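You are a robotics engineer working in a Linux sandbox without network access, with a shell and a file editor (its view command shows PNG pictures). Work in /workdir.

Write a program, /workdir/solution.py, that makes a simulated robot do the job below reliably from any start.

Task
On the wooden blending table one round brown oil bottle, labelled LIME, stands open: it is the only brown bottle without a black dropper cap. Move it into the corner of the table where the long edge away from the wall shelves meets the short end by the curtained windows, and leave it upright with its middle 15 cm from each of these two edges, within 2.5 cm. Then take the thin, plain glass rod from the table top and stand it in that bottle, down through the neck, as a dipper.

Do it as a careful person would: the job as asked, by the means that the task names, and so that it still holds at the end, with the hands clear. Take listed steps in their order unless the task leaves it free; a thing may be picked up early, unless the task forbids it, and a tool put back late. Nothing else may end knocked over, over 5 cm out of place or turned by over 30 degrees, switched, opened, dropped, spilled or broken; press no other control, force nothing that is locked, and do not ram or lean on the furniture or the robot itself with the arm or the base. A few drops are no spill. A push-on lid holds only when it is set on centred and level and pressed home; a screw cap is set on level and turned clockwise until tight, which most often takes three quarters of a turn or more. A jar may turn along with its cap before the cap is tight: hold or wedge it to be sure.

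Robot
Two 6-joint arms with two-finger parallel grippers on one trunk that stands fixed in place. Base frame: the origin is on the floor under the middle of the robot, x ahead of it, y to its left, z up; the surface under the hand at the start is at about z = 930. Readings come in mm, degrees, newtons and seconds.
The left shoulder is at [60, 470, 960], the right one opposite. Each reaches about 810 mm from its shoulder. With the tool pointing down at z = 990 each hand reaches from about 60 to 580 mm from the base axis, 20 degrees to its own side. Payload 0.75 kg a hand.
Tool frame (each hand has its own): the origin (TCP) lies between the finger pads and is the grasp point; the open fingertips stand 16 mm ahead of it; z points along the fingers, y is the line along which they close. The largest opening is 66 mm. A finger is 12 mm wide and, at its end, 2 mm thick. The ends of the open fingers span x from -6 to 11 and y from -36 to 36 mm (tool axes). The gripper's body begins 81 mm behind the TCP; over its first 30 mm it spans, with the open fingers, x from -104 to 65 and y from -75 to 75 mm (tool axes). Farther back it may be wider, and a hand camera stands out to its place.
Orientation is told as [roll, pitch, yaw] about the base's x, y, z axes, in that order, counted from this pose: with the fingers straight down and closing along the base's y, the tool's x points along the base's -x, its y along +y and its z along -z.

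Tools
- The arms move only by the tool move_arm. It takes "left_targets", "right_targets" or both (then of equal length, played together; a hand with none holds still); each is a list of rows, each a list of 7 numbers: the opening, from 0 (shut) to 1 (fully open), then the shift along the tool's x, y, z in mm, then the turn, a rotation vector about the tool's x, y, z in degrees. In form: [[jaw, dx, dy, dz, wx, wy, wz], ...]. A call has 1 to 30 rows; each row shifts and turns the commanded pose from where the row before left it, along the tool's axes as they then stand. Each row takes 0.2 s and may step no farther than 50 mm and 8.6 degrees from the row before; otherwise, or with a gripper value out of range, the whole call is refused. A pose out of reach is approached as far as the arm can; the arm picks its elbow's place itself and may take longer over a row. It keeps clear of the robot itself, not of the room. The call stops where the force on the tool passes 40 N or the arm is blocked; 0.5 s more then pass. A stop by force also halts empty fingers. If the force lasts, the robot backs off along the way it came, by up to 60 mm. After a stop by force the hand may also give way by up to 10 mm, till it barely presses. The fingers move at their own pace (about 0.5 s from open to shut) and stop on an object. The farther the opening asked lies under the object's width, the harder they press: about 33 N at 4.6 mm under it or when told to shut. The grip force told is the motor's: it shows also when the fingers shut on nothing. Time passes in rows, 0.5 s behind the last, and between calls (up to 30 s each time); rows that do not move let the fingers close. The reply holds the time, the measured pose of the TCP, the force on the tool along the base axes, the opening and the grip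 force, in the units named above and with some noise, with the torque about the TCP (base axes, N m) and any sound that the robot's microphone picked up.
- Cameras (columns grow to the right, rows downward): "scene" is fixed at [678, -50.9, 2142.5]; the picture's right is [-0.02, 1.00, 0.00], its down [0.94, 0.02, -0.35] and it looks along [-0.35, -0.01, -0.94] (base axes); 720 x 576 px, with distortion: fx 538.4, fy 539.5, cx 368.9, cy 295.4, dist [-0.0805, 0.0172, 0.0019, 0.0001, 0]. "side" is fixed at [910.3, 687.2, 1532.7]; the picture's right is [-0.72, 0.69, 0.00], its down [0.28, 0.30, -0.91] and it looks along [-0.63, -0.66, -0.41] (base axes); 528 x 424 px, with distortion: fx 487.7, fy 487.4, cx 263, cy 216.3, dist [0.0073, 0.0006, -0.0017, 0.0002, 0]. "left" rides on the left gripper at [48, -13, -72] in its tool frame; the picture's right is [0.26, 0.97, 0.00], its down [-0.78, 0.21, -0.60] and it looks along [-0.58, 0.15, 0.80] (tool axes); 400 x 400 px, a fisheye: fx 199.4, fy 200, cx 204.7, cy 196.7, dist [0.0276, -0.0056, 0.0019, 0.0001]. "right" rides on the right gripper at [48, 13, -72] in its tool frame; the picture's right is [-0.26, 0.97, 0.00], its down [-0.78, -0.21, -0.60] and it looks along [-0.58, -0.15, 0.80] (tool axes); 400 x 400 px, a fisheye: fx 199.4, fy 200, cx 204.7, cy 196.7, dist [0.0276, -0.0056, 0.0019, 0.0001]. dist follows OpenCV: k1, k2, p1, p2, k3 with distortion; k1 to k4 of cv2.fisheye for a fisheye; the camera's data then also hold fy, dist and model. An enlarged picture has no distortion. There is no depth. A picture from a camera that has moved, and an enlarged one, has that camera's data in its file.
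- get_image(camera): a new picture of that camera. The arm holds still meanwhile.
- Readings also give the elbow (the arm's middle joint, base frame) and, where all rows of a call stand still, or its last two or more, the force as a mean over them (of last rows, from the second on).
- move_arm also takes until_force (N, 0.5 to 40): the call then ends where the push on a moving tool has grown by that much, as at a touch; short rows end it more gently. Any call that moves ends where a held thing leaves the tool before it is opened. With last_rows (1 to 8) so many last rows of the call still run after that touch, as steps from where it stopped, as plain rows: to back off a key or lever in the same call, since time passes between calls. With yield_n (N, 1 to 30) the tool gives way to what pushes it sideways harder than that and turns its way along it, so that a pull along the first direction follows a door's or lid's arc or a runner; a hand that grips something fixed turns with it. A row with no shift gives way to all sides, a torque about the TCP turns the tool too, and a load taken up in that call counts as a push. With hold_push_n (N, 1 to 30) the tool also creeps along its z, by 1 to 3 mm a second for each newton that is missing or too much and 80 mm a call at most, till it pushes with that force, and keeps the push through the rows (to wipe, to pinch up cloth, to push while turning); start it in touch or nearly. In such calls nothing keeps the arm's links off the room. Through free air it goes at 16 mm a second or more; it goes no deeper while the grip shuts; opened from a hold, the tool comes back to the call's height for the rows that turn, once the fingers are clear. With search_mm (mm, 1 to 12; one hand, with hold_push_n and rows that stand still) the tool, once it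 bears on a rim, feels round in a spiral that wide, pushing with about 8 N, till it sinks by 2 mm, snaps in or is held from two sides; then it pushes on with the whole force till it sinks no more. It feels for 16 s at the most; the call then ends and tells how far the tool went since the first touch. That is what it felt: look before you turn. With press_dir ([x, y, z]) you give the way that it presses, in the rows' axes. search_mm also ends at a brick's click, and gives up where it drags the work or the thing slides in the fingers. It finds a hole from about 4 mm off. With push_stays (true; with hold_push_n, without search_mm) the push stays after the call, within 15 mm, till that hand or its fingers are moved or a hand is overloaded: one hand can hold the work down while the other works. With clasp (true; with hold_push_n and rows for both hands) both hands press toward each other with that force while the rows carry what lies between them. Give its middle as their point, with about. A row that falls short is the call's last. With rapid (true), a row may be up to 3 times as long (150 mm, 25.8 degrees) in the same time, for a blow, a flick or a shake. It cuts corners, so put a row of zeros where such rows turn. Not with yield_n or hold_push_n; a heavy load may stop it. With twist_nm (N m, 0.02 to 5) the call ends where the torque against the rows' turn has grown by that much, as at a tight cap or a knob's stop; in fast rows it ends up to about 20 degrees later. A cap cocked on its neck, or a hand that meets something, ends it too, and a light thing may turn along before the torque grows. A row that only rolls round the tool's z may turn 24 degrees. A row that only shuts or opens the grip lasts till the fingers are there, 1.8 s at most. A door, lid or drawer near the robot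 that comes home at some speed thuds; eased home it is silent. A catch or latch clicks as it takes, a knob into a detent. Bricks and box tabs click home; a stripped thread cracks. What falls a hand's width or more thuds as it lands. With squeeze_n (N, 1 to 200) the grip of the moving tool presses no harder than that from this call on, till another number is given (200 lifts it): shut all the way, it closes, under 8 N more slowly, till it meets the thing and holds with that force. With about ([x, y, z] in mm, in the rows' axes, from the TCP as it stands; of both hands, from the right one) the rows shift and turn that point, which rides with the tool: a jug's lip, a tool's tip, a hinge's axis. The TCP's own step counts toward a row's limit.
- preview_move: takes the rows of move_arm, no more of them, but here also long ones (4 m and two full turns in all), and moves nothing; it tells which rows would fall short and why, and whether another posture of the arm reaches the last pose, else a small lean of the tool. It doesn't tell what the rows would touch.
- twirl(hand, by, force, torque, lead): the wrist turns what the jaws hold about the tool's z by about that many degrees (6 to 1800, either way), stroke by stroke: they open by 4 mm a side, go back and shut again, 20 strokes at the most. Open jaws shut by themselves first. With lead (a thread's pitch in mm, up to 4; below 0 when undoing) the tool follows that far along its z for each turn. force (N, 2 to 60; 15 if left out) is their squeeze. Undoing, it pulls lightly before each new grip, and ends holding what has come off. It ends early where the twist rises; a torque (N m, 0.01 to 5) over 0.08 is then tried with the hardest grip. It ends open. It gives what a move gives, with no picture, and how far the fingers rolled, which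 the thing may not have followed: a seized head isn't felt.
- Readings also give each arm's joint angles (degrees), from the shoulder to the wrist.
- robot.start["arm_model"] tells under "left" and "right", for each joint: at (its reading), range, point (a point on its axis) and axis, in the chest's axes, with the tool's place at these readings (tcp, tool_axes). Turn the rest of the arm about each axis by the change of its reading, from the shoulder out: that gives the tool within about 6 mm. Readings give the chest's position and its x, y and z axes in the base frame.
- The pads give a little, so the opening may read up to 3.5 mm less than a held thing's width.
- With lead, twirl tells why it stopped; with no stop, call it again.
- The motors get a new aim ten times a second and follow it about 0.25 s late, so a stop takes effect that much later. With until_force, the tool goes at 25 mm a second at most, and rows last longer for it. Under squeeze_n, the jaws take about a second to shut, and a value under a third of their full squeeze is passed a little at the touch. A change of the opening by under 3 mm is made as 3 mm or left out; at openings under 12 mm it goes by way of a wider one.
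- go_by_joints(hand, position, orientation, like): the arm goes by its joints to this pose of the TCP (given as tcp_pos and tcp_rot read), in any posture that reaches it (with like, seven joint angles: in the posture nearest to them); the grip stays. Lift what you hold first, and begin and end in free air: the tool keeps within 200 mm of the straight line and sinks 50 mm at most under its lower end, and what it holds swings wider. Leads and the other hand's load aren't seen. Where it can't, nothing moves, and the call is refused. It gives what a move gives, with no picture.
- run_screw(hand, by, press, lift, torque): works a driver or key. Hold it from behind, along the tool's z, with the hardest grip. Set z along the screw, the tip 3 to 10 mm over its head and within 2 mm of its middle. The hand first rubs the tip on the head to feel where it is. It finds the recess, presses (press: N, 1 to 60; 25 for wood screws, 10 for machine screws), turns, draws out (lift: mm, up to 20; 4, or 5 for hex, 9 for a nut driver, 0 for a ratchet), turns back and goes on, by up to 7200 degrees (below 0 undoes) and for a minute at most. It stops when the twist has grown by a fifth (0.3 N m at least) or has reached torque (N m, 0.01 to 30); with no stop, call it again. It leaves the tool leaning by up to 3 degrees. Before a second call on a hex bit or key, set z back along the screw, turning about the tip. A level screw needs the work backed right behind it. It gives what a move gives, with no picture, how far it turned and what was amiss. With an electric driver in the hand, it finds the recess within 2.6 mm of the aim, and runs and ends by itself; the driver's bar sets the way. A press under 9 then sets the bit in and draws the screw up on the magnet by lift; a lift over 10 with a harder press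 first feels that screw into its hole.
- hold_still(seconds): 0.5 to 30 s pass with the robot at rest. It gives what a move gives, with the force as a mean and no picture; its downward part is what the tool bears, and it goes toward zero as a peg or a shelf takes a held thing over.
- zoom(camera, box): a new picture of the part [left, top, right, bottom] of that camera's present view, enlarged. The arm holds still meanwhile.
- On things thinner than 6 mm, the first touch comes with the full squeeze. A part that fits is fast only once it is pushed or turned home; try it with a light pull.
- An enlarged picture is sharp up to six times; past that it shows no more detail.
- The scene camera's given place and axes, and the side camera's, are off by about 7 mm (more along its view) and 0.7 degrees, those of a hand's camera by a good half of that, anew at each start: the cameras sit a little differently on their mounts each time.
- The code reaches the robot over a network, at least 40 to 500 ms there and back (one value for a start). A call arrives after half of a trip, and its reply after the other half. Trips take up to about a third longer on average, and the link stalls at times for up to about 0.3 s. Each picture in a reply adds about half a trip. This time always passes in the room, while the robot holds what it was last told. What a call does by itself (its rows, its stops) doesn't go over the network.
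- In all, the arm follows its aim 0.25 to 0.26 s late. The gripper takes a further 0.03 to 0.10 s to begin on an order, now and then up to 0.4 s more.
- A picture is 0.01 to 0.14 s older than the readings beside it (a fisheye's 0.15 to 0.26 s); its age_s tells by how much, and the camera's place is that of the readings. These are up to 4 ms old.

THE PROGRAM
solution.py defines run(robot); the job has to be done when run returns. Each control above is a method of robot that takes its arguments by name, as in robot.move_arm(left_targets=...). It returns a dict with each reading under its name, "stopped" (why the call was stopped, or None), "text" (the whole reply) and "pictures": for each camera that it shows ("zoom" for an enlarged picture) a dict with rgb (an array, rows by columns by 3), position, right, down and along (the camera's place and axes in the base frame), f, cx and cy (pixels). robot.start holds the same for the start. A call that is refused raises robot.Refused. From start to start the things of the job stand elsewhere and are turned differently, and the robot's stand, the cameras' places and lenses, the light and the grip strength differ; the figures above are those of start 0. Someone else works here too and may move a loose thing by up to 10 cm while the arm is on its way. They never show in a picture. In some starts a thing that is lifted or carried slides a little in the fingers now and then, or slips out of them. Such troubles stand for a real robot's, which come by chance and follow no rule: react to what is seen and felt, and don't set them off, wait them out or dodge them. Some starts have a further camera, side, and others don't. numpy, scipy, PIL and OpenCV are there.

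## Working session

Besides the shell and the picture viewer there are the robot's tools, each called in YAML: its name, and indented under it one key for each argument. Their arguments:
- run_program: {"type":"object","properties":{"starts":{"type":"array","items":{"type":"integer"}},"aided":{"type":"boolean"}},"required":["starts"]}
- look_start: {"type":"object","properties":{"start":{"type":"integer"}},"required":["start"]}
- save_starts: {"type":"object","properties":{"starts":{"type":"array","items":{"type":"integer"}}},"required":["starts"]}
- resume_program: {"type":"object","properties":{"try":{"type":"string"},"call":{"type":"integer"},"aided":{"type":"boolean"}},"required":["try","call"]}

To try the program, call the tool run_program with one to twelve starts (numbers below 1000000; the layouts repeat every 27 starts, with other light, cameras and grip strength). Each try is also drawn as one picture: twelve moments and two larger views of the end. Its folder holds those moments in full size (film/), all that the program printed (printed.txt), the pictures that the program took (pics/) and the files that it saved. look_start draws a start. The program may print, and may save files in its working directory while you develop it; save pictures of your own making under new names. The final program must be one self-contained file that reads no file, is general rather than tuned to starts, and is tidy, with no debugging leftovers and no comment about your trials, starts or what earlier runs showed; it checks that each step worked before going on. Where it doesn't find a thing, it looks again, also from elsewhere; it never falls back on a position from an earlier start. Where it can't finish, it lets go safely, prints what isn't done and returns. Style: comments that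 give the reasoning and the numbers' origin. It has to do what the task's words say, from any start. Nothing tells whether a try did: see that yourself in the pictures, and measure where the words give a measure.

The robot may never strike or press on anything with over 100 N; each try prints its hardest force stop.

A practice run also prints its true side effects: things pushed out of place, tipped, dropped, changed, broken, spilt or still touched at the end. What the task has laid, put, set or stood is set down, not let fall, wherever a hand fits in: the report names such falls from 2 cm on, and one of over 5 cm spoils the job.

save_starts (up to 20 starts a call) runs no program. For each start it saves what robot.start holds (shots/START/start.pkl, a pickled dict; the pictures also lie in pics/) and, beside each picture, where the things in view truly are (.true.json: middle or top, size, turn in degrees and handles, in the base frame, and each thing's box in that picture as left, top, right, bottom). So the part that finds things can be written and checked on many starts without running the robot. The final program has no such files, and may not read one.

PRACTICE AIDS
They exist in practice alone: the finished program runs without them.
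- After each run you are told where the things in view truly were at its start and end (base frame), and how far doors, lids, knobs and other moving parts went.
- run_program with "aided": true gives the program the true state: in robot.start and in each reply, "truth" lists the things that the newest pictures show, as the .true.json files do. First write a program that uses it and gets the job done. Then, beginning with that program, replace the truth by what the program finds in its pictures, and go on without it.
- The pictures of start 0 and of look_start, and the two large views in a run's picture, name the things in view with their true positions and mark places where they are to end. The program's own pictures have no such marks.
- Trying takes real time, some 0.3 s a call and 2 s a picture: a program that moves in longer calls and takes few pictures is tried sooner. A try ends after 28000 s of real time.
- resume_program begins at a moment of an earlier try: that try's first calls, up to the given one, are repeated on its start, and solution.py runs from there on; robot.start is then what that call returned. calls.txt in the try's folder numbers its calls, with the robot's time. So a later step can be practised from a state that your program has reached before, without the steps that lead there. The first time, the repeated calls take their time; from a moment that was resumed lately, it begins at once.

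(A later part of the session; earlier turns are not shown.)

```bash
cd /workdir && cat dev/p1.py
```

```text
"""Move the open oil bottle into the table's corner and stand the glass rod in it.

The arms' readings are off by degrees and the bottle's neck leaves 4 mm of play,
so no reading is trusted alone. The table's wood grain is the common reference:
each picture is matched to a map of the grain, which tells where its camera, and
with it the hand, truly is. The rod is then steered by its picture against the
neck's, seen from two sides.

Lengths are in mm and angles in degrees. A pose is a pair (position, tool axes).
"""
from contextlib import suppress

import cv2
import numpy as np
from scipy.ndimage import map_coordinates
from scipy.spatial.transform import Rotation

TABLE_Z = 930.0         # given with the task
INSET = 150.0           # the bottle's middle from both edges, as asked

# The bottle's outline (height, radius), measured in enlarged pictures.
PROFILE = np.array([[0, 23], [62, 23], [68, 22], [72, 20], [76, 16.4], [80, 9.5], [93, 9.5]])
MOUTH = 93.0            # height of its rim
FLOOR = 4.0             # height of its floor inside
CAPPED = 132.0          # the tallest neighbours: bottles with dropper caps, 129 high
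ROD_LENGTH = 160.0
ROD_RADIUS = 3.0
FULL_OPENING = 66.0

UP = np.array([0.0, 0.0, 1.0])
DOWN = np.diag([-1.0, 1.0, -1.0])       # tool axes at orientation [0, 0, 0]

# A grid on the table over all that the arms can reach.
CELL = 2.0
GRID = np.stack(np.meshgrid(np.arange(150, 830, CELL), np.arange(-650, 590, CELL), [TABLE_Z],
                            indexing="ij"), -1)[:, :, 0]


# ---------------------------------------------------------------- geometry

def norm(v):
    return np.linalg.norm(v, axis=-1)


def unit(v):
    return v / norm(v)[..., None]


def turned(rotvec):
    return Rotation.from_rotvec(rotvec, degrees=True).as_matrix()


def rotvec(matrix):
    return Rotation.from_matrix(matrix).as_rotvec(degrees=True)


def heading(yaw):
    return np.array([np.cos(np.radians(yaw)), np.sin(np.radians(yaw)), 0.0])


def bearing(v):
    return np.degrees(np.arctan2(v[1], v[0]))


def aim(yaw, tilt):
    """Tool axes with the fingers raised by tilt from straight down, toward yaw."""
    return turned([0, 0, yaw]) @ turned([0, -tilt, 0]) @ DOWN


def miss_at(point, start, direction):
    """How far a line passes beside the point, at that point's height."""
    return norm(start + direction * (point[2] - start[2]) / direction[2] - point)


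def lattice(*axes):
    return np.stack(np.meshgrid(*axes, indexing="ij"), -1).reshape(-1, len(axes))


def span(reach, step):
    return np.arange(-reach, reach + step / 2, step)


def peak(score):
    return np.unravel_index(np.argmax(score), score.shape)


def blur(image, sigma):
    return cv2.GaussianBlur(image, (0, 0), sigma)


def ramp(value, low, high):
    return np.clip((value - low) / (high - low), 0, 1)


def ring(inner, outer):
    """A kernel that takes the mean over a ring of grid cells."""
    k = span(np.ceil(outer / CELL), 1) * CELL
    radius = np.hypot(*np.meshgrid(k, k))
    kernel = ((radius >= inner) & (radius <= outer)).astype(np.float32)
    return kernel / kernel.sum()


# ---------------------------------------------------------------- pictures

class View:
    """A picture, its camera, and three measures of what each pixel looks like."""

    def __init__(self, picture):
        self.pos = np.array(picture["position"], float)
        axes = np.array([picture["right"], picture["down"], picture["along"]]).T
        self.rot = Rotation.from_matrix(axes).as_matrix()
        self.focal = np.array([picture["f"], picture.get("fy", picture["f"])])
        self.centre = np.array([picture["cx"], picture["cy"]])
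        self.dist = picture.get("dist")
        self.fisheye = picture.get("model") == "fisheye"
        self.hand = self.reading = None     # of a hand's camera: its fingers, its arm's reading
        self.rgb = np.asarray(picture["rgb"], np.float32)
        r, g, b = cv2.split(blur(self.rgb, 0.6) + 4)
        # The table is orange, or white where it mirrors a lamp; the bottles'
        # own white glints are too small to pass the opening.
        # Set against its brightest neighbour, a pixel half on a bottle counts half.
        self.wood = (ramp(r, 55, 95) * ramp(r / b, 1.25, 1.55) * ramp(g / b, 1.02, 1.12)
                     * ramp(r / cv2.dilate(r, np.ones((5, 5))), 0.45, 0.85))
        white = ramp(np.minimum(g, b), 120, 180) * (g > 0.8 * r)
        self.table = np.maximum(self.wood, cv2.morphologyEx(white, cv2.MORPH_OPEN, np.ones((7, 7))))
        # The rod is the one thing here that is at least as green as it is red.
        self.glass = (ramp(g / r, 0.75, 1.05) * ramp(g, 35, 80)
                      * (1 - 0.7 * ramp(np.minimum(g, b), 225, 250)))

    def project(self, points):
        """The pixels of points, and whether they are in plain view."""
        local = (points - self.pos) @ self.rot
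        x, y, z = np.moveaxis(local, -1, 0)
        if self.fisheye:
            radius = np.hypot(x, y) + 1e-9
            angle = np.arctan2(radius, z)
            gain = angle * np.polyval([*self.dist[::-1], 1], angle ** 2) / radius
            x, y = x * gain, y * gain
            seen = angle < np.radians(60)       # the image circle
        else:
            x, y = x / np.maximum(z, 1), y / np.maximum(z, 1)
            square = x * x + y * y
            seen = (z > 1) & (square < 3)
            if self.dist is not None:
                k1, k2, p1, p2, k3 = self.dist
                gain = np.polyval([k3, k2, k1, 1], square)
                x, y = (x * gain + 2 * p1 * x * y + p2 * (square + 2 * x * x),
                        y * gain + 2 * p2 * x * y + p1 * (square + 2 * y * y))
        pixels = np.stack([x, y], -1) * self.focal + self.centre
        seen &= ((pixels > 0) & (pixels < np.array(self.rgb.shape[1::-1]) - 1)).all(-1)
        if self.hand is not None:
            # A hand's own fingers hide what lies beside their gap.
            place, axes, opening = self.hand
            ray = local @ axes.T
            at_tips = place + ray * ((TIP_Z - place[2]) / np.maximum(ray[..., 2:], 1e-3))
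            seen &= (at_tips[..., 0] > 13) | (abs(at_tips[..., 1]) < opening / 2 - 2)
        return pixels, seen

    def sample(self, image, points):
        """The image's values at points (0 where unseen), and where they are seen."""
        pixels, seen = self.project(points)
        return map_coordinates(image, [pixels[..., 1], pixels[..., 0]], order=1) * seen, seen

    def is_sharp_at(self, points):
        """Whether a pixel there is under 3 mm wide, half the rod's width."""
        return norm(points - self.pos) < 3 * self.focal[0]


class GrainMap:
    """The table's wood grain on GRID, as the scene camera places it."""

    PATCH = (12, 18)    # half sizes in cells; longer along the grain, which tells less that way

    def __init__(self):
        self.total = np.zeros(GRID.shape[:2], np.float32)
        self.weight = np.zeros(GRID.shape[:2], np.float32)

    @staticmethod
    def grain(view):
        """The grain's streaks, freed of light and shade, and how finely they are seen."""
        pixels, seen = view.project(GRID)
        a, b = np.gradient(pixels, axis=(0, 1))
        fineness = abs(a[..., 0] * b[..., 1] - a[..., 1] * b[..., 0]) / (np.hypot(norm(a), norm(b)) + 1e-9)
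        sigma = 0.4 * np.median(fineness[seen]) if seen.any() else 0
        colour = cv2.remap(blur(view.rgb, max(sigma, 0.3)), pixels.astype(np.float32), None, cv2.INTER_LINEAR)
        r, g, b = cv2.split(colour + 4)
        wood = seen & (r > 60) & (r > 1.08 * g) & (r > 1.3 * b) & (fineness > 0.22)
        wood = cv2.erode(wood.astype(np.float32), np.ones((5, 5)))

        def mean(image, width):
            return blur(image * wood, width) / (blur(wood, width) + 1e-4)

        streaks = mean(np.log(g), 0.8) - mean(np.log(g), 5)
        streaks /= np.sqrt(mean(streaks ** 2, 10) + 0.02 ** 2)
        return np.clip(streaks, -2.5, 2.5) * wood, wood * np.minimum(fineness, 1).astype(np.float32)

    def add(self, view):
        streaks, weight = self.grain(view)
        self.total += streaks * weight ** 2
        self.weight += weight ** 2

    def match_patches(self, view, reach):
        """Yield, for each patch of the view: its correlation with the map over shifts
        of up to reach cells, the best shift, how a turn and a shift of the camera
        move the patch, and how firmly its texture fixes each direction."""
        streaks, weight = self.grain(view)
        known = np.pad(self.total / (self.weight + 1e-4), reach)
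        slopes = np.stack(np.gradient(streaks), -1)
        hx, hy = self.PATCH
        for i in range(hx, GRID.shape[0] - hx, hx):
            for j in range(hy, GRID.shape[1] - hy, hy):
                patch = np.s_[i - hx:i + hx + 1, j - hy:j + hy + 1]
                if (weight[patch] > 0).mean() < 0.6 or (self.weight[patch] > 0).mean() < 0.4:
                    continue
                window = known[i - hx:i + hx + 1 + 2 * reach, j - hy:j + hy + 1 + 2 * reach]
                fit = cv2.matchTemplate(window, streaks[patch], cv2.TM_CCORR_NORMED)
                a, b = peak(fit)
                shift = np.array([a, b], float) - reach
                if 0 < a < 2 * reach and 0 < b < 2 * reach:
                    q = fit[a - 1:a + 2, b - 1:b + 2]
                    mixed = (q[0, 0] + q[2, 2] - q[0, 2] - q[2, 0]) / 4
                    bend = [[q[0, 1] + q[2, 1] - 2 * q[1, 1] - 1e-4, mixed],
                            [mixed, q[1, 0] + q[1, 2] - 2 * q[1, 1] - 1e-4]]
                    slope = [(q[2, 1] - q[0, 1]) / 2, (q[1, 2] - q[1, 0]) / 2]
                    shift -= np.clip(np.linalg.lstsq(bend, slope)[0], -1, 1)
                ray = GRID[i, j] - view.pos
                motion = np.c_[np.eye(2), -ray[:2] / ray[2]] @ np.c_[np.cross(np.eye(3), ray).T, np.eye(3)]
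                g = slopes[patch].reshape(-1, 2)
                firmness = np.linalg.cholesky(g.T @ g / (g ** 2).sum() + 0.02 * np.eye(2)).T
                yield fit, shift * CELL, motion, firmness * weight[patch].mean()

    def locate(self, view, doubt_deg, doubt_mm):
        """Move the view's camera to where its grain lies on the map's. True if it does."""
        doubt = np.r_[[np.radians(doubt_deg)] * 3, [doubt_mm] * 3]
        random = np.random.default_rng(0)
        moved = np.zeros(6)     # like the steps below, in units of the doubt
        # 32 cells cover a 6 degree error at half a metre; the later rounds polish.
        for reach in (32, 8, 4):
            found = list(self.match_patches(view, reach))
            count = len(found)
            if count < 8:
                return False
            fits, shifts, motions, firmness = map(np.array, zip(*found))
            motions = motions * doubt
            trust = np.maximum(fits.max((1, 2)), 0.01) ** 2
            left, right = firmness @ motions, np.einsum("nij,nj->ni", firmness, shifts)

            def solve(weights):
                return np.linalg.solve(np.einsum("n,nia,nib->ab", weights, left, left) + np.eye(6),
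                                       np.einsum("n,nia,ni->a", weights, left, right) - moved)

            def agreement(step):
                at = np.rint(motions @ step / CELL).astype(int) + reach
                inside = ((at >= 0) & (at <= 2 * reach)).all(1)
                return np.maximum(fits[np.arange(count), *(at * inside[:, None]).T], 0) * inside

            step = np.zeros(6)
            if reach > 8:
                # Many patches match a wrong streak at first: let triples of them vote.
                votes = [solve(np.bincount(random.choice(count, 3, p=trust ** 2 / (trust ** 2).sum()),
                                           minlength=count)) for _ in range(300)]
                step = max(votes, key=lambda s: (agreement(s) ** 2).sum() - 0.02 * s @ s)
            for _ in range(8):
                miss = norm(left @ step - right) / (1.5 if reach > 4 else 0.7)
                step = solve(4 * trust / (1 + miss ** 2) ** 2)
            moved += step
            view.rot = turned(np.degrees(step[:3] * doubt[:3])) @ view.rot
            view.pos = view.pos + step[3:] * doubt[3:]
        # Right matches correlate at about 0.85, chance ones at under 0.4.
        return (agreement(step) > 0.6).sum() >= max(8, 0.4 * count)


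# ---------------------------------------------------------------- finding things

TIP_Z = 16.0            # the fingertips' place along the tool's z, given
TIP_X = (-1.7, 7.6)     # their ends' span along its x, as the hand cameras show it


def camera_place(views, nominal, axes):
    """Where a hand's camera truly sits in the tool frame, from how it sees the open
    fingertips. Over several pictures the table shows all round them."""
    points, normals = [], []
    for side in (-1, 1):
        front, back = ([x, 33 * side, TIP_Z] for x in TIP_X)
        edges = [(front, back, [0, -side, 0]),
                 (front, [-5.5, 33 * side, -4], [-1, 0, 0]),
                 ([TIP_X[1], 35 * side, TIP_Z], [12.1, 42.3 * side, -4], [1, 0, 0])]
        for start, end, normal in edges:
            points += list(np.linspace(start, end, 11)[1:-1])
            normals += [normal] * 9
    light = np.mean([ramp(2 * v.rgb[..., 0] - v.rgb[..., 2], 70, 200) for v in views], 0)
    probe = View.__new__(View)
    probe.__dict__.update(vars(views[0]), pos=np.zeros(3), rot=axes, hand=None)
    place = nominal
    for reach, step, gap in ((14, 2, 2.0), (2, 0.4, 0.8)):
        places = place + lattice(*[span(reach, step)] * 3)
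        contrast = sum(sign * probe.sample(light, points + sign * gap * np.array(normals) - places[:, None])[0]
                       for sign in (1, -1)).mean(1)
        place = places[np.argmax(contrast)]
    return place if contrast.max() > 0.3 else None


def find_edge(views, share, start, yaw, swing, depths, stretch):
    """A straight edge of the table as (a point, the yaw of its inward normal), or None.
    It is sought at these depths from start along that normal, and followed over the
    stretch to the normal's left. share tells how much each cell looks like wood."""
    def lines(start, yaw, depths):
        return start + depths[:, None, None] * heading(yaw) + stretch[:, None] * heading(yaw + 90)

    def wood_step(yaw):
        return sum(sign * at_cells(share, lines(start, yaw, depths + sign * gap)).mean(1)
                   for sign in (1, -1) for gap in (2, 5, 8)) / 3

    def colour_step(yaw):
        total = 0
        for view in views:
            points = lines(start, yaw, span(10, 0.5))
            red, seen = view.sample(view.rgb[..., 0], points)
            colour = np.stack([red, view.sample(view.rgb[..., 2], points)[0]], -1)
            clear = seen.all(0) & view.is_sharp_at(points[0])
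            total += norm(np.einsum("dsc,s->dc", colour[4:] - colour[:-4], clear))
        return total

    yaws = yaw + span(swing, 0.25)
    steps = np.array([wood_step(a) for a in yaws])
    if steps.max() < 0.2:
        return None
    i, j = peak(steps)
    start, yaws = start + depths[j] * heading(yaws[i]), yaws[i] + span(1.5, 0.1)
    # The wood's colour bleeds over the edge, so the sharpest step nearby settles it.
    i, j = peak(np.array([colour_step(a) for a in yaws]))
    return start + span(9, 0.5)[j] * heading(yaws[i]), yaws[i]


def find_corner(views):
    """The table's corner, and the inward normals of its near edge and its left end. The
    robot stands at the long edge away from the shelves, with the curtains on its left."""
    wood, seen = np.sum([v.sample(v.wood, GRID) for v in views], 0)
    share = (wood / np.maximum(seen, 1)).astype(np.float32)
    near = find_edge(views, share, TABLE_Z * UP, 0, 12, np.arange(170.0, 480), np.arange(-350, 160, 4))
    if near is None:
        return None
    end = find_edge(views, share, near[0], near[1] - 90, 1, np.arange(-570.0, -50), np.arange(10, 280, 4))
    if end is None:
        return None
    normals = np.array([heading(near[1]), heading(end[1]), UP])
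    return np.linalg.solve(normals, [near[0] @ normals[0], end[0] @ normals[1], TABLE_Z]), normals[:2]


def at_cells(image, points):
    cells = (points[..., :2] - GRID[0, 0, :2]) / CELL
    return map_coordinates(image, np.moveaxis(cells, -1, 0), order=1, mode="nearest")


def see_through(views, height):
    """For each view, where it sees the table through a level at that height: nothing
    can stand there. Also where it could tell at all."""
    level = GRID + height * UP
    free, seen = np.swapaxes([np.multiply(v.sample(v.table, level), v.is_sharp_at(level)) for v in views], 0, 1)
    return free.astype(np.float32), seen


def across_sight(view, point):
    """The level and the rising direction across the line of sight to the point."""
    side = unit(np.cross(point - view.pos, UP))
    return np.array([side, unit(np.cross(side, point - view.pos))])


def outline(view, foot, lowest):
    """Points just in and outside the bottle's outline above a height, as the view sees
    it, from its foot; with weights that fall to both sides of the edge."""
    middle = foot + MOUTH / 2 * UP
    rays = middle - view.pos + lattice(span(42, 1.4), span(70, 1.4)) @ across_sight(view, middle)
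    heights = np.arange(0, MOUTH + 0.5, 1.0)
    crossings = view.pos - foot + rays[:, None] * ((foot[2] + heights - view.pos[2]) / rays[:, 2:])[..., None]
    gaps = norm(crossings[..., :2]) - np.interp(heights, *PROFILE.T)
    nearest = gaps.argmin(1)
    gap, points = (a[np.arange(len(rays)), nearest] for a in (gaps, crossings))
    keep = (abs(gap) < 4) & (points[:, 2] >= lowest)
    return points[keep], gap[keep] * np.exp(-gap[keep] ** 2 / 8)


def fit_outline(views, images, foot, reach, directions, lowest):
    """Shift the open bottle along two directions until the images are darkest just inside
    its outline, against just outside. Returns its foot and that contrast's mean."""
    for shifts in (span(reach, 2), span(2, 0.4)):
        feet = foot + lattice(shifts, shifts) @ directions
        contrast = 0
        for view, image in zip(views, images):
            points, weights = outline(view, foot, lowest)
            values, seen = view.sample(image, feet[:, None] + points)
            for sign in (1, -1):
                w = np.maximum(sign * weights, 0)
                contrast += sign * (values * w).sum(1) / ((seen * w).sum(1) + 0.05 * w.sum() + 1e-9)
        foot = feet[np.argmax(contrast)]
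    return foot, contrast.max() / len(views)


def fit_bottle(views, foot, reach):
    """Where near foot the open bottle stands, and its contrast (1: table all round it)."""
    return fit_outline(views, [view.table for view in views], foot, reach, np.eye(2, 3), lowest=0)


def fit_neck(view, foot):
    """By how much an enlarged view has the bottle's neck and shoulder off, across its sight,
    or None. Whatever is behind them, they are darker: by a log ratio of 0.3 to 1.5."""
    brightness = np.log(view.rgb[..., 1] + 8) - np.log(np.percentile(view.rgb[..., 1], 10) + 8)
    seen, contrast = fit_outline([view], [brightness], foot, 10, across_sight(view, foot + MOUTH * UP), lowest=58)
    note("   neck", np.round(seen - foot, 1), round(contrast, 2))
    return seen - foot if contrast > 0.25 and norm(seen - foot) < 11 else None


def bottle_candidates(views, where):
    """Places where something with a bottle's body and neck stands, with nothing on
    the neck, best first, each with a score up to 1. The levels follow PROFILE; at 104
    a dropper cap has its collar, at 116 its bulb."""
    body, neck, collar, bulb = (1 - see_through(views, h)[0].max(0) for h in (62, 85, 104, 116))

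    def mean(level, inner, outer):
        return cv2.filter2D(level, -1, ring(inner, outer))

    capped = cv2.dilate(mean(np.maximum(collar, bulb), 0, 4), (ring(0, 16) > 0).astype(np.uint8))
    # What under three views show can't be told from the shadow of something else.
    score = (mean(body, 12, 17) * mean(neck, 0, 4) * (1 - mean(body, 27, 33)) * (1 - mean(neck, 15, 21))
             * (1 - capped) * where * (see_through(views, 62)[1].sum(0) >= 3))
    found = []
    for _ in range(3):
        cell = peak(score)
        found.append((score[cell], GRID[cell]))
        score = score * (norm(GRID - GRID[cell]) > 35)
    return found


def obstacle_distance(views, on_table, bottle):
    """Each cell's distance to the things that stand on the table, but the open bottle.
    At a height of 66 every bottle still has its full width, and a loose dropper its collar."""
    free, seen = see_through(views, 66)
    taken = (free.max(0) < 0.5) & (seen.sum(0) >= 2) & on_table & (norm(GRID - bottle) > 28)
    taken = cv2.morphologyEx(taken.astype(np.uint8), cv2.MORPH_OPEN, (ring(0, 6) > 0).astype(np.uint8))
    # Blur eats about 3 mm into every outline.
    return cv2.distanceTransform(1 - taken, cv2.DIST_L2, cv2.DIST_MASK_PRECISE) * CELL - 3


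def fit_lying_rod(views, middle, yaw, reach, swing):
    """Refine a lying rod's middle and direction; the direction returned points to its
    white end, the handle. Also the rod's contrast against the wood, up to 1."""
    def strips(middle, yaw, along, across, image):
        points = (middle + lattice(along, across) @ [heading(yaw), heading(yaw + 90)])
        values, seen = np.sum([np.multiply(v.sample(image(v), points), v.is_sharp_at(points)) for v in views], 0)
        return (a.reshape(len(along), -1).astype(np.float32) for a in (values / np.maximum(seen, 1), seen > 0))

    def ridge(yaw):
        glass, seen = strips(middle, yaw, along, across, lambda v: v.glass)
        glass = cv2.blur(glass, (9, 1))
        # Flanks 7 mm to either side: clear of the rod, also in a slanting view.
        return glass - np.maximum(np.roll(glass, 14, 1), np.roll(glass, -14, 1)), seen

    along, across = span(ROD_LENGTH / 2 + reach + 10, 1), span(reach + 10, 0.5)
    best = (-1, None, None)
    for trial in yaw + span(swing, 0.5):
        contrast, seen = ridge(trial)
        contrast[:, :20] = contrast[:, -20:] = 0
        # A cell counts for the rod from a contrast of 0.15 on, else against it.
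        score = cv2.blur((np.minimum(contrast, 0.5) - 0.15 + 0.2 * contrast) * seen, (1, int(ROD_LENGTH) + 1),
                         borderType=cv2.BORDER_CONSTANT)
        i, j = peak(score)
        if score[i, j] > best[0]:
            best = score[i, j], middle + along[i] * heading(trial) + across[j] * heading(trial + 90), trial
    score, middle, yaw = best
    green, _ = strips(middle, yaw, np.r_[-76:-63, 64:77], span(1, 1), lambda v: v.rgb @ np.float32([-1, 2, -1]))
    return middle, yaw if green[13:].mean() < green[:13].mean() else yaw + 180, score


def find_lying_rod(views, on_table):
    """Search the whole table for a thin greenish line, then refine it."""
    level = GRID + ROD_RADIUS * UP
    glass, seen = np.sum([np.multiply(v.sample(v.glass, level), v.is_sharp_at(level)) for v in views], 0)
    glass = (glass / np.maximum(seen, 1)).astype(np.float32)
    line = lattice(*[span(40, 1) * CELL] * 2)
    best = (-1, None, None)
    for yaw in range(0, 180, 3):
        along, across = (line @ heading(a)[:2] for a in (yaw, yaw + 90))
        kernel = ((abs(along) < 75) * ramp(abs(across), 3, 1)).reshape(81, 81).astype(np.float32)
        mean = cv2.filter2D(glass, -1, kernel / kernel.sum())
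        flanks = [np.roll(mean, np.rint(side * 4 * heading(yaw + 90)[:2]).astype(int), (0, 1)) for side in (1, -1)]
        score = (mean - np.maximum(*flanks)) * on_table
        if score.max() > best[0]:
            best = score.max(), level[peak(score)], yaw
    return fit_lying_rod(views, best[1], best[2], reach=25, swing=3)


def sight_rod(view, tip, axis, reach, mouth, free):
    """Find a rod near (tip, axis) that is free to be seen over this length from its tip, but
    for what is in the bottle. Returns two points on it and its lower end if that shows,
    each right but for its depth in this view; or None."""
    side = across_sight(view, tip)[0]
    hidden = max(0.0, (mouth[2] + 4 - tip[2]) / axis[2])
    along = np.arange(hidden or -reach - 8, min(hidden + 80, free), 0.5)
    across = span(1.6 * reach + 10, 0.25)
    r, g, b = cv2.split(np.log(blur(view.rgb, 1) + 12))
    # Before wood the glass is less red, before grey more green: a rise of 0.1 to 0.3 either
    # way, against both flanks 5 mm off. Each row counts up to 1, so no stretch outvotes the rest.
    ridges = []
    for tint in (g - r, 2 * g - r - b):
        strip, seen = (a.reshape(len(along), -1) for a in view.sample(tint, tip + lattice(along, across) @ [axis, side]))
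        middle, flank = cv2.blur(strip, (17, 3)), cv2.blur(strip, (9, 3))
        ridges.append((middle - np.maximum(np.roll(flank, 20, 1), np.roll(flank, -20, 1))) * seen)
    ridge = np.tanh(np.maximum(np.mean(ridges, 0), 0) / 0.12)
    rows = np.arange(len(along))
    sure = along > (hidden or min(reach, 12))
    pivot = along[sure].mean()

    def profile(lines):
        columns = (lines[:, :1] + lines[:, 1:] * (along - pivot) - across[0]) / 0.25
        return map_coordinates(ridge, [rows + 0 * columns, columns], order=1)

    # A line is its offset at the pivot and its slope.
    lines = lattice(span(reach, 0.5), span(0.01 * reach + 0.04, 0.01))
    line = lines[np.argmax(profile(lines)[:, sure].mean(1))]
    lines = line + lattice(span(0.6, 0.1), span(0.015, 0.003))
    line = lines[np.argmax(profile(lines)[:, sure].mean(1))]
    contrast = profile(line[None])[0]
    level = contrast[sure].mean()
    if level < 0.4:
        return None

    def point(distance):
        return tip + distance * axis + (line[0] + line[1] * (distance - pivot)) * side

    # The rod ends where the contrast, summed from above, stops gaining on a third of its range.
    end = np.argmax(np.cumsum((contrast - 0.35)[::-1])[::-1])
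    shows = not hidden and end > 10 and contrast[end - 10:end].mean() < 0.3 and contrast[end:end + 20].mean() > 0.5
    # Seen from above, the end face reaches beyond its own middle.
    sight = unit(view.pos - tip)
    beyond = 0.7 * ROD_RADIUS * sight[2] / norm(sight[:2])
    return point(along[sure][0]), point(along[-1]), point(along[end] + beyond) if shows else None, level


def triangulate_rod(sights, tip, axis, doubt, mouth):
    """The rod's tip and axis that fit the sights (camera place, what sight_rod gave), and the
    covariance of its level place where it is nearest the mouth. The guess holds within doubt."""
    # Unknowns: the tip's shift, and the change of the axis along x and y.
    rows = list(np.diag(1 / np.r_[[doubt] * 3, [0.01 * doubt] * 2]))
    misses = [0.0] * 5
    for camera, (low, high, end, _) in sights:
        normal = unit(np.cross(low - camera, high - camera))
        for point in (low, high):
            distance = (point - tip) @ axis
            rows.append(np.r_[normal, distance * normal[:2]] / 0.5)     # a line is good to 0.5 mm
            misses.append((camera - tip - distance * axis) @ normal / 0.5)
        if end is not None:
            upward = np.cross(normal, unit(end - camera))
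            rows.append(np.r_[upward, 0, 0] / 1.5)                      # its end to 1.5 mm
            misses.append((end - tip) @ upward / 1.5)
    rows, misses = np.array(rows), np.array(misses)
    weights = np.ones(len(rows))
    for _ in range(12):     # what misses by over 3 deviations loses its say
        covariance = np.linalg.inv(rows.T @ (weights[:, None] * rows))
        change = covariance @ rows.T @ (weights * misses)
        weights[5:] = 1 / (1 + ((rows @ change - misses)[5:] / 3) ** 4)
    worst = abs(rows @ change - misses)[5:].max(initial=0)  #D
    level = np.c_[np.eye(2, 3), max(0, mouth[2] - tip[2]) * np.eye(2)]
    return tip + change[:3], unit(axis + np.r_[change[3:], 0]), level @ covariance @ level.T, worst
```

```bash
cd /workdir && cat dev/p2.py; cat dev/dbg.py; cat dev/faults.py
```

```text
# ---------------------------------------------------------------- the arms

SAFE_Z = TABLE_Z + FLOOR + ROD_LENGTH + 56      # a sagging hand still clears the standing rod


class Trouble(Exception):
    """A step did not work; its message tells what was seen or felt."""


def raised(pose, height):
    return pose[0] + height * UP, pose[1]


def hand_points(opening):
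    """Points on a hand's surface in the tool frame. The body's size is given; the fingers
    flare toward it, and the camera and the wrist are rounded up."""
    fingers = [[x, side * y, TIP_Z - back] for back in (0, 16, 32, 54, 76) for side in (-1, 1)
               for x in (-2 - 0.2 * back, 8 + 0.2 * back) for y in (opening / 2, opening / 2 + 3 + 0.4 * back)]
    body = lattice(np.linspace(-104, 65, 8), np.linspace(-75, 75, 7), [-81, -111])
    camera = lattice([35, 65], [-30, 0, 30], [-68])
    wrist = lattice([-45, 0, 45], [-45, 0, 45], [-150, -200, -240])
    return np.vstack([fingers, body, camera, wrist])


class Arm:
    """One arm. Its poses are true ones, in the grain map's frame; the readings' error, as
    the last look showed it, is taken off on the way to the robot."""

    def __init__(self, robot, name):
        self.robot, self.name = robot, name
        start = robot.start
        model = start["arm_model"][name]
        joints = np.array(model["point"])
        self.shoulder = joints[1] + start["chest position"]
        self.upper, self.fore = norm(joints[3] - joints[1]), norm(joints[5] - joints[3])
        self.wrist_to_tcp = norm(model["tcp"] - joints[5])
        self.stretch = self.upper + self.fore - 12      # the elbow stays bent by over 20 degrees
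        self.shift, self.turn = np.zeros(3), np.eye(3)
        self.jaw = 1.0
        self.way = []       # the poses by which it has come near the bottle
        self.take(start)
        view = View(start["pictures"][name])
        self.camera_axes = self.reading[1].T @ view.rot
        self.camera_read = (view.pos - self.reading[0]) @ self.reading[1]
        self.camera_place = self.camera_read
        self.calibrated = False

    def take(self, reply):
        self.joints, self.angles = reply[self.name + "_joint angles"], reply[self.name + "_tcp_rot"]
        self.reading = (np.array(reply[self.name + "_tcp_pos"]),
                        Rotation.from_euler("xyz", self.angles, degrees=True).as_matrix() @ DOWN)
        self.width = reply[self.name + "_width"]
        self.force = np.array(reply[self.name + "_ft_force"])
        self.reply = reply  #D

    @property
    def pose(self):
        return self.reading[0] + self.shift, self.turn @ self.reading[1]

    def holds(self, width):
        """Whether the shut fingers stand this far apart; the pads give by up to a good 10 %."""
        return self.jaw == 0 and 0.8 * width - 2 < self.width < width + 2

    def radial(self, point):
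        return bearing(point - self.shoulder)

    def elbow_and_wrist(self, pose):
        """Their places as the readings would have them."""
        wrist = pose[0] - self.shift - self.wrist_to_tcp * pose[1][:, 2] @ self.turn
        line = wrist - self.shoulder
        length = norm(line)
        along = (self.upper ** 2 - self.fore ** 2 + length ** 2) / (2 * length)
        upward = unit(UP - line * line[2] / length ** 2)
        return self.shoulder + along * line / length + np.sqrt(max(self.upper ** 2 - along ** 2, 0)) * upward, wrist

    def slack(self, pose):
        """How far the pose is inside the arm's range, in mm of stretch; a joint's degree counts 2 to 3."""
        elbow, wrist = self.elbow_and_wrist(pose)
        line, forearm = wrist - self.shoulder, unit(wrist - elbow)
        straight = aim(bearing(line), np.degrees(np.arccos(-forearm[2])))
        local = straight.T @ self.turn.T @ pose[1]
        bend = np.degrees(np.arccos(np.clip(local[2, 2], -1, 1)))
        rolls = max(abs(bearing(local[:, 2])), abs(bearing(local[2] * [-1, 1, 1])))
        # The arm's model allows a bend of 126 and rolls of 175 degrees; the readings' error
        # of up to 6 has to fit in. A nearly straight wrist would have to whirl round.
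        return min(self.stretch - norm(line), norm(line[:2]) - 90,
                   3 * (119 - bend), 2 * (bend - 14), 3 * (166 - rolls))

    def eased(self, pose):
        """The pose or, if that is out of range, one with the fingers raised outward and drawn in."""
        radial = self.radial(pose[0])
        options = [(pose[0] - inward * heading(radial), turned(lift * heading(radial - 90)) @ pose[1])
                   for inward in (0, 30, 60) for lift in range(0, 61, 10)]
        return next((option for option in options if self.slack(option) > 0), None) or max(options, key=self.slack)

    def overhead(self, pose):
        return self.eased(raised(pose, max(0, SAFE_Z - pose[0][2])))

    def between(self, start, end, step, turn):
        """Poses along a straight line; three at least, as a sudden step overshoots. The tool's yaw
        changes evenly relative to the arm's own plane, so the wrist never rolls past its stops."""
        def split(pose):
            yaw = bearing(pose[1][:, 1]) - 90
            return (yaw - self.radial(pose[0]) + 180) % 360 - 180, turned([0, 0, -yaw]) @ pose[1]

        (aside, first), (last_aside, last) = split(start), split(end)
        swing = rotvec(first.T @ last)
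        # The plane swings fastest where the line passes nearest to the shoulder.
        radials = [self.radial(point) for point in np.linspace(start[0], end[0], 11)]
        angle = np.hypot(norm(swing), abs(last_aside - aside + 10 * np.diff(radials)).max())
        count = int(max(3, np.ceil(norm(end[0] - start[0]) / step), np.ceil(angle / turn)))
        poses = []
        for part in np.arange(1, count + 1) / count:
            position = start[0] + part * (end[0] - start[0])
            yaw = self.radial(position) + aside + part * (last_aside - aside)
            poses.append((position, turned([0, 0, yaw]) @ first @ turned(part * swing)))
        return poses

    def path(self, poses, step, turn):
        return [poses[0]] + [p for a, b in zip(poses, poses[1:]) for p in self.between(a, b, step, turn)]

    def send(self, rows):
        """Run the rows; returns why the robot stopped early, if it did."""
        for first in range(0, len(rows), 30):
            targets = [[float(value) for value in row] for row in rows[first:first + 30]]
            reply = self.robot.move_arm(**{self.name + "_targets": targets})
            self.take(reply)
            if reply["stopped"]:
                return reply["stopped"]
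        return None

    def try_move(self, *poses, step=30.0):
        """Go through the poses; where the line between two would overstretch the arm, it bends
        toward the shoulder. Returns why the robot stopped early, if it did."""
        def to_wrist(pose):
            return pose[0] - self.wrist_to_tcp * pose[1][:, 2] - self.shoulder

        def drawn_in(pose):
            line = to_wrist(pose)
            excess = norm(line[:2]) - np.sqrt(max(limit ** 2 - line[2] ** 2, 0))
            return pose[0] - max(excess, 0) * heading(bearing(line)), pose[1]

        corners = [self.reading] + [(p - self.shift, self.turn.T @ axes) for p, axes in poses]
        limit = max(self.stretch, *(norm(to_wrist(pose)) for pose in corners))
        path, rows = list(map(drawn_in, self.path(corners, step, 5.5))), []
        for a, b in zip(path, path[1:]):
            row = np.r_[(b[0] - a[0]) @ a[1], rotvec(a[1].T @ b[1])]
            parts = int(norm(row[:3]) // 48) + 1        # a row may be 50 long
            rows += [[self.jaw, *row / parts]] * parts
        return self.send(rows)

    def move(self, *poses, step=30.0):
        stopped = self.try_move(*poses, step=step)
        if stopped and self.joints[3] < 12:
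            # At a straight elbow, friction reads as a force that stops every move of the tool.
            nearer = self.reading[0] + 30 * UP - 80 * heading(self.radial(self.reading[0]))
            self.take(self.robot.go_by_joints(hand=self.name, position=nearer.tolist(),
                                              orientation=self.angles, like=self.joints))
        if stopped:
            raise Trouble(f"the {self.name} arm stopped: {stopped}")
        position, axes = self.pose
        if norm(position - poses[-1][0]) > 50 or norm(rotvec(axes.T @ poses[-1][1])) > 10:
            raise Trouble(f"the {self.name} arm fell short of its aim")

    def travel(self, pose):
        """Go over all that stands on the table."""
        self.move(self.overhead(self.pose), self.overhead(pose), pose, step=40)

    def settle(self, pose, level, upright):
        """Move there within these level and upright tolerances. Friction holds each joint back,
        the shoulder by up to 3 degrees, so every move adds what the readings still lack."""
        for _ in range(8):
            self.move(pose, step=12)
            miss = self.pose[0] - pose[0]
            note("  settle", self.name, np.round(miss, 1), np.round(rotvec(self.pose[1] @ pose[1].T), 1), self.force)
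            if norm(miss[:2]) < level and abs(miss[2]) < upright:
                break

    def rise(self, pose):
        """Go up to this pose, or a little past it."""
        for _ in range(8):
            self.move(pose, step=8)
            if self.pose[0][2] > pose[0][2] - 4:
                break

    def carry(self, route):
        """Keep a load low along a route. Where the shoulder reverses, friction lets the hand stray
        by 20 mm, but only upward if it has last risen. So each leg begins with a rise, and its
        short moves take off only what is over 8 mm too high."""
        for start, end in zip(route, route[1:]):
            self.rise(raised(start if start is route[0] else self.pose, 8))
            for pose in self.between(start, end, step=12, turn=5):
                self.move(raised(pose, np.clip(self.pose[0][2] - pose[0][2], 0, 8)))
                note("  carry", np.round(self.pose[0] - pose[0], 1))

    def lower(self, pose, past=9.0, steer=True, firm=25.0):
        """Go down in short steps, at most this far past the pose; steering, each also takes out
        the level error. True if something bears the tool, which a force over firm shows anywhere."""
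        stalled = 0
        while (above := self.pose[0][2] - pose[0][2]) > -past:
            step = np.clip(above, 4, 7)
            stopped = self.try_move(raised(pose, above - step) if steer and above > 2 else raised(self.pose, -step))
            stalled = (stalled + step) * (self.pose[0][2] > pose[0][2] + above - 0.2 * step)
            note("  lower", np.round(self.pose[0] - pose[0], 1), round(stalled), self.force)
            # Friction alone holds the tool for up to 45 mm of the way, and reads as up to 7 N.
            # So within the table's doubt of 7 mm, 10 mm without sinking and 10 N are a touch.
            if stopped or stalled >= 50 or (stalled >= 10 and self.force[2] > (10 if above < 7 else firm)):
                # Take most of the press off, or the hand would spring as it opens.
                self.try_move(raised(self.pose, min(stalled, 12) / 2))
                return True
        return False

    def back_out(self):
        """Go back the way it came; straight up first, in case it holds the rod in the neck."""
        if self.way:
            position, axes = self.pose
            nearest = np.argmin([norm(p - position) + 3 * norm(rotvec(a.T @ axes)) for p, a in self.way])
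            self.move(raised(self.pose, max(0, self.way[nearest][0][2] - position[2])), *self.way[nearest::-1], step=20)
            self.way = []

    def set_opening(self, opening, rows=1):
        jaws = np.linspace(self.jaw, opening / FULL_OPENING, rows + 1)[1:]
        self.jaw = jaws[-1]
        self.send([[jaw, 0, 0, 0, 0, 0, 0] for jaw in jaws])

    def picture(self):
        self.take(self.robot.hold_still(seconds=0.5))       # a fisheye's picture is up to 0.26 s old
        view = View(self.robot.get_image(camera=self.name)["pictures"][self.name])
        position, axes = self.pose
        view.pos, view.rot = position + axes @ self.camera_place, axes @ self.camera_axes
        view.hand, view.reading = (self.camera_place, self.camera_axes, self.width), self.reading
        return view

    def look(self, grain):
        """Take a picture and learn from the grain where the hand truly is. None if it can't be told."""
        view = self.picture()
        if not grain.locate(view, doubt_deg=4, doubt_mm=15):
            note("  look failed", self.name)
            return None
        self.learn(view)
        return view

    def learn(self, view):
        axes = view.rot @ self.camera_axes.T
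        self.turn = axes @ view.reading[1].T
        self.shift = view.pos - axes @ self.camera_place - view.reading[0]
        note("  look", self.name, "at", np.round(self.pose[0]), "shift", np.round(self.shift, 1), "turn", np.round(rotvec(self.turn), 1))

    def calibrate(self, views):
        """Find the camera's true place on the hand from these views."""
        place = camera_place(views, self.camera_read, self.camera_axes)
        note("  camera", self.name, None if place is None else np.round(place - self.camera_read, 1))
        if place is not None:
            self.camera_place, self.calibrated = place, True
            for view in views:
                view.hand = (place, *view.hand[1:])
            self.learn(views[-1])

    def viewpoint(self, target, yaw, slope, distance):
        """The pose from which the camera looks along yaw and down by slope at the target.
        The view is clearest 8 degrees off the tool's z, short of the fingertips."""
        axes = aim(yaw, 90 - slope - 8)
        sight = np.cos(np.radians(slope)) * heading(yaw) - np.sin(np.radians(slope)) * UP
        return target - distance * sight - axes @ self.camera_place, axes

    def volume(self, pose):
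        """Points on the hand and along the forearm."""
        return np.vstack([pose[0] + hand_points(FULL_OPENING) @ pose[1].T,
                          np.linspace(*self.elbow_and_wrist(pose), 8) + self.shift])


import pickle, time, traceback, re
NOSIDE=False
_log=open('log.txt','w'); _dumps=[]; _t=[0,0]; _calls=[]
np.set_printoptions(suppress=True,precision=2,linewidth=200,legacy='1.25')
def note(*what): print(f'{_t[0]:6.1f} #{_t[1]}',*what,file=_log,flush=True)
def dump(camera,view,*rest): _dumps.append((camera,dict(vars(view),rgb=view.rgb.astype(np.uint8),wood=None,table=None,glass=None),rest))
class _Spy:
    def __init__(s,r): s._r=r; s.start=r.start; s.Refused=r.Refused
    def __getattr__(s,k):
        f=getattr(s._r,k)
        def g(**kw):
            r=f(**kw); _t[0]=r.get('t',_t[0]); _t[1]+=1
            _calls.append((k,kw,{a:b for a,b in r.items() if a!='pictures'}))
            if r.get('stopped'): note('   !! stopped',r['stopped'])
            if k in('move_arm','hold_still'):
                odd=[l for l in r.get('text','').splitlines() if l.strip() and not re.match(r'(t|left_.*?|right_.*?|chest .*?|.* joints allow .*?):',l)]
                if odd: note('   >>',' | '.join(odd)[:400])
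            return r
        return g
_run=run
def run(robot):
    t=time.time()
    if NOSIDE: robot.start['pictures'].pop('side',None)
    try: _run(_Spy(robot))
    except Exception: note(traceback.format_exc()); print('CRASH',traceback.format_exc()[-200:])
    note('real',round(time.time()-t)); pickle.dump(_dumps,open('dumps.pkl','wb')); pickle.dump(_calls,open('calls.pkl','wb'))


_KEYS=__KEYS__
_F={'fault':(None,None)}
_run2=run
def run(robot):
    pos=np.array(robot.start['pictures']['scene']['position'])
    _F['fault']=next((k for p,k in _KEYS if norm(pos-p)<0.5),(None,None))
    note('FAULT',_F['fault'])
    _run2(robot)
def _once(kind):
    if _F['fault'][0]!=kind or _F.get('done'): return False
    _F['done']=1; note('INJECT',kind); return True
_move=Arm.move
def _move2(self,*poses,step=30.0):
    if step==25 and _once('drop'):
        _move(self,*poses[:_F['fault'][1]],step=step); self.send([[0.3,0,0,0,0,0,0]]*3); self.send([[0,0,0,0,0,0,0]]*3)
        raise Trouble('injected: held thing left the tool')
    _move(self,*poses,step=step)
Arm.move=_move2
_lower=Arm.lower
def _lower2(self,pose,past=9.0,steer=True,firm=25.0):
    if past==-2 and pose[0][2]<TABLE_Z+MOUTH+GRIP_AT-5 and _once('rim'):
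        off=np.array(_F['fault'][1]); self.move((self.pose[0]+off,self.pose[1])); pose=(pose[0]+off,pose[1])
    return _lower(self,pose,past,steer,firm)
Arm.lower=_lower2
_route=Job.best_route
def _route2(self,arm,start,end):
    if _once('top'):
        d=self.distance; self.distance=np.minimum(d,abs(norm((GRID-start[0])[...,:2])-80)-6).astype(np.float32)
        cl=self.clearance; self.clearance=lambda poses,points: cl(poses,points[-24:])
        try: return _route(self,arm,start,end)
        finally: self.distance=d; del self.clearance
    return _route(self,arm,start,end)
Job.best_route=_route2
```

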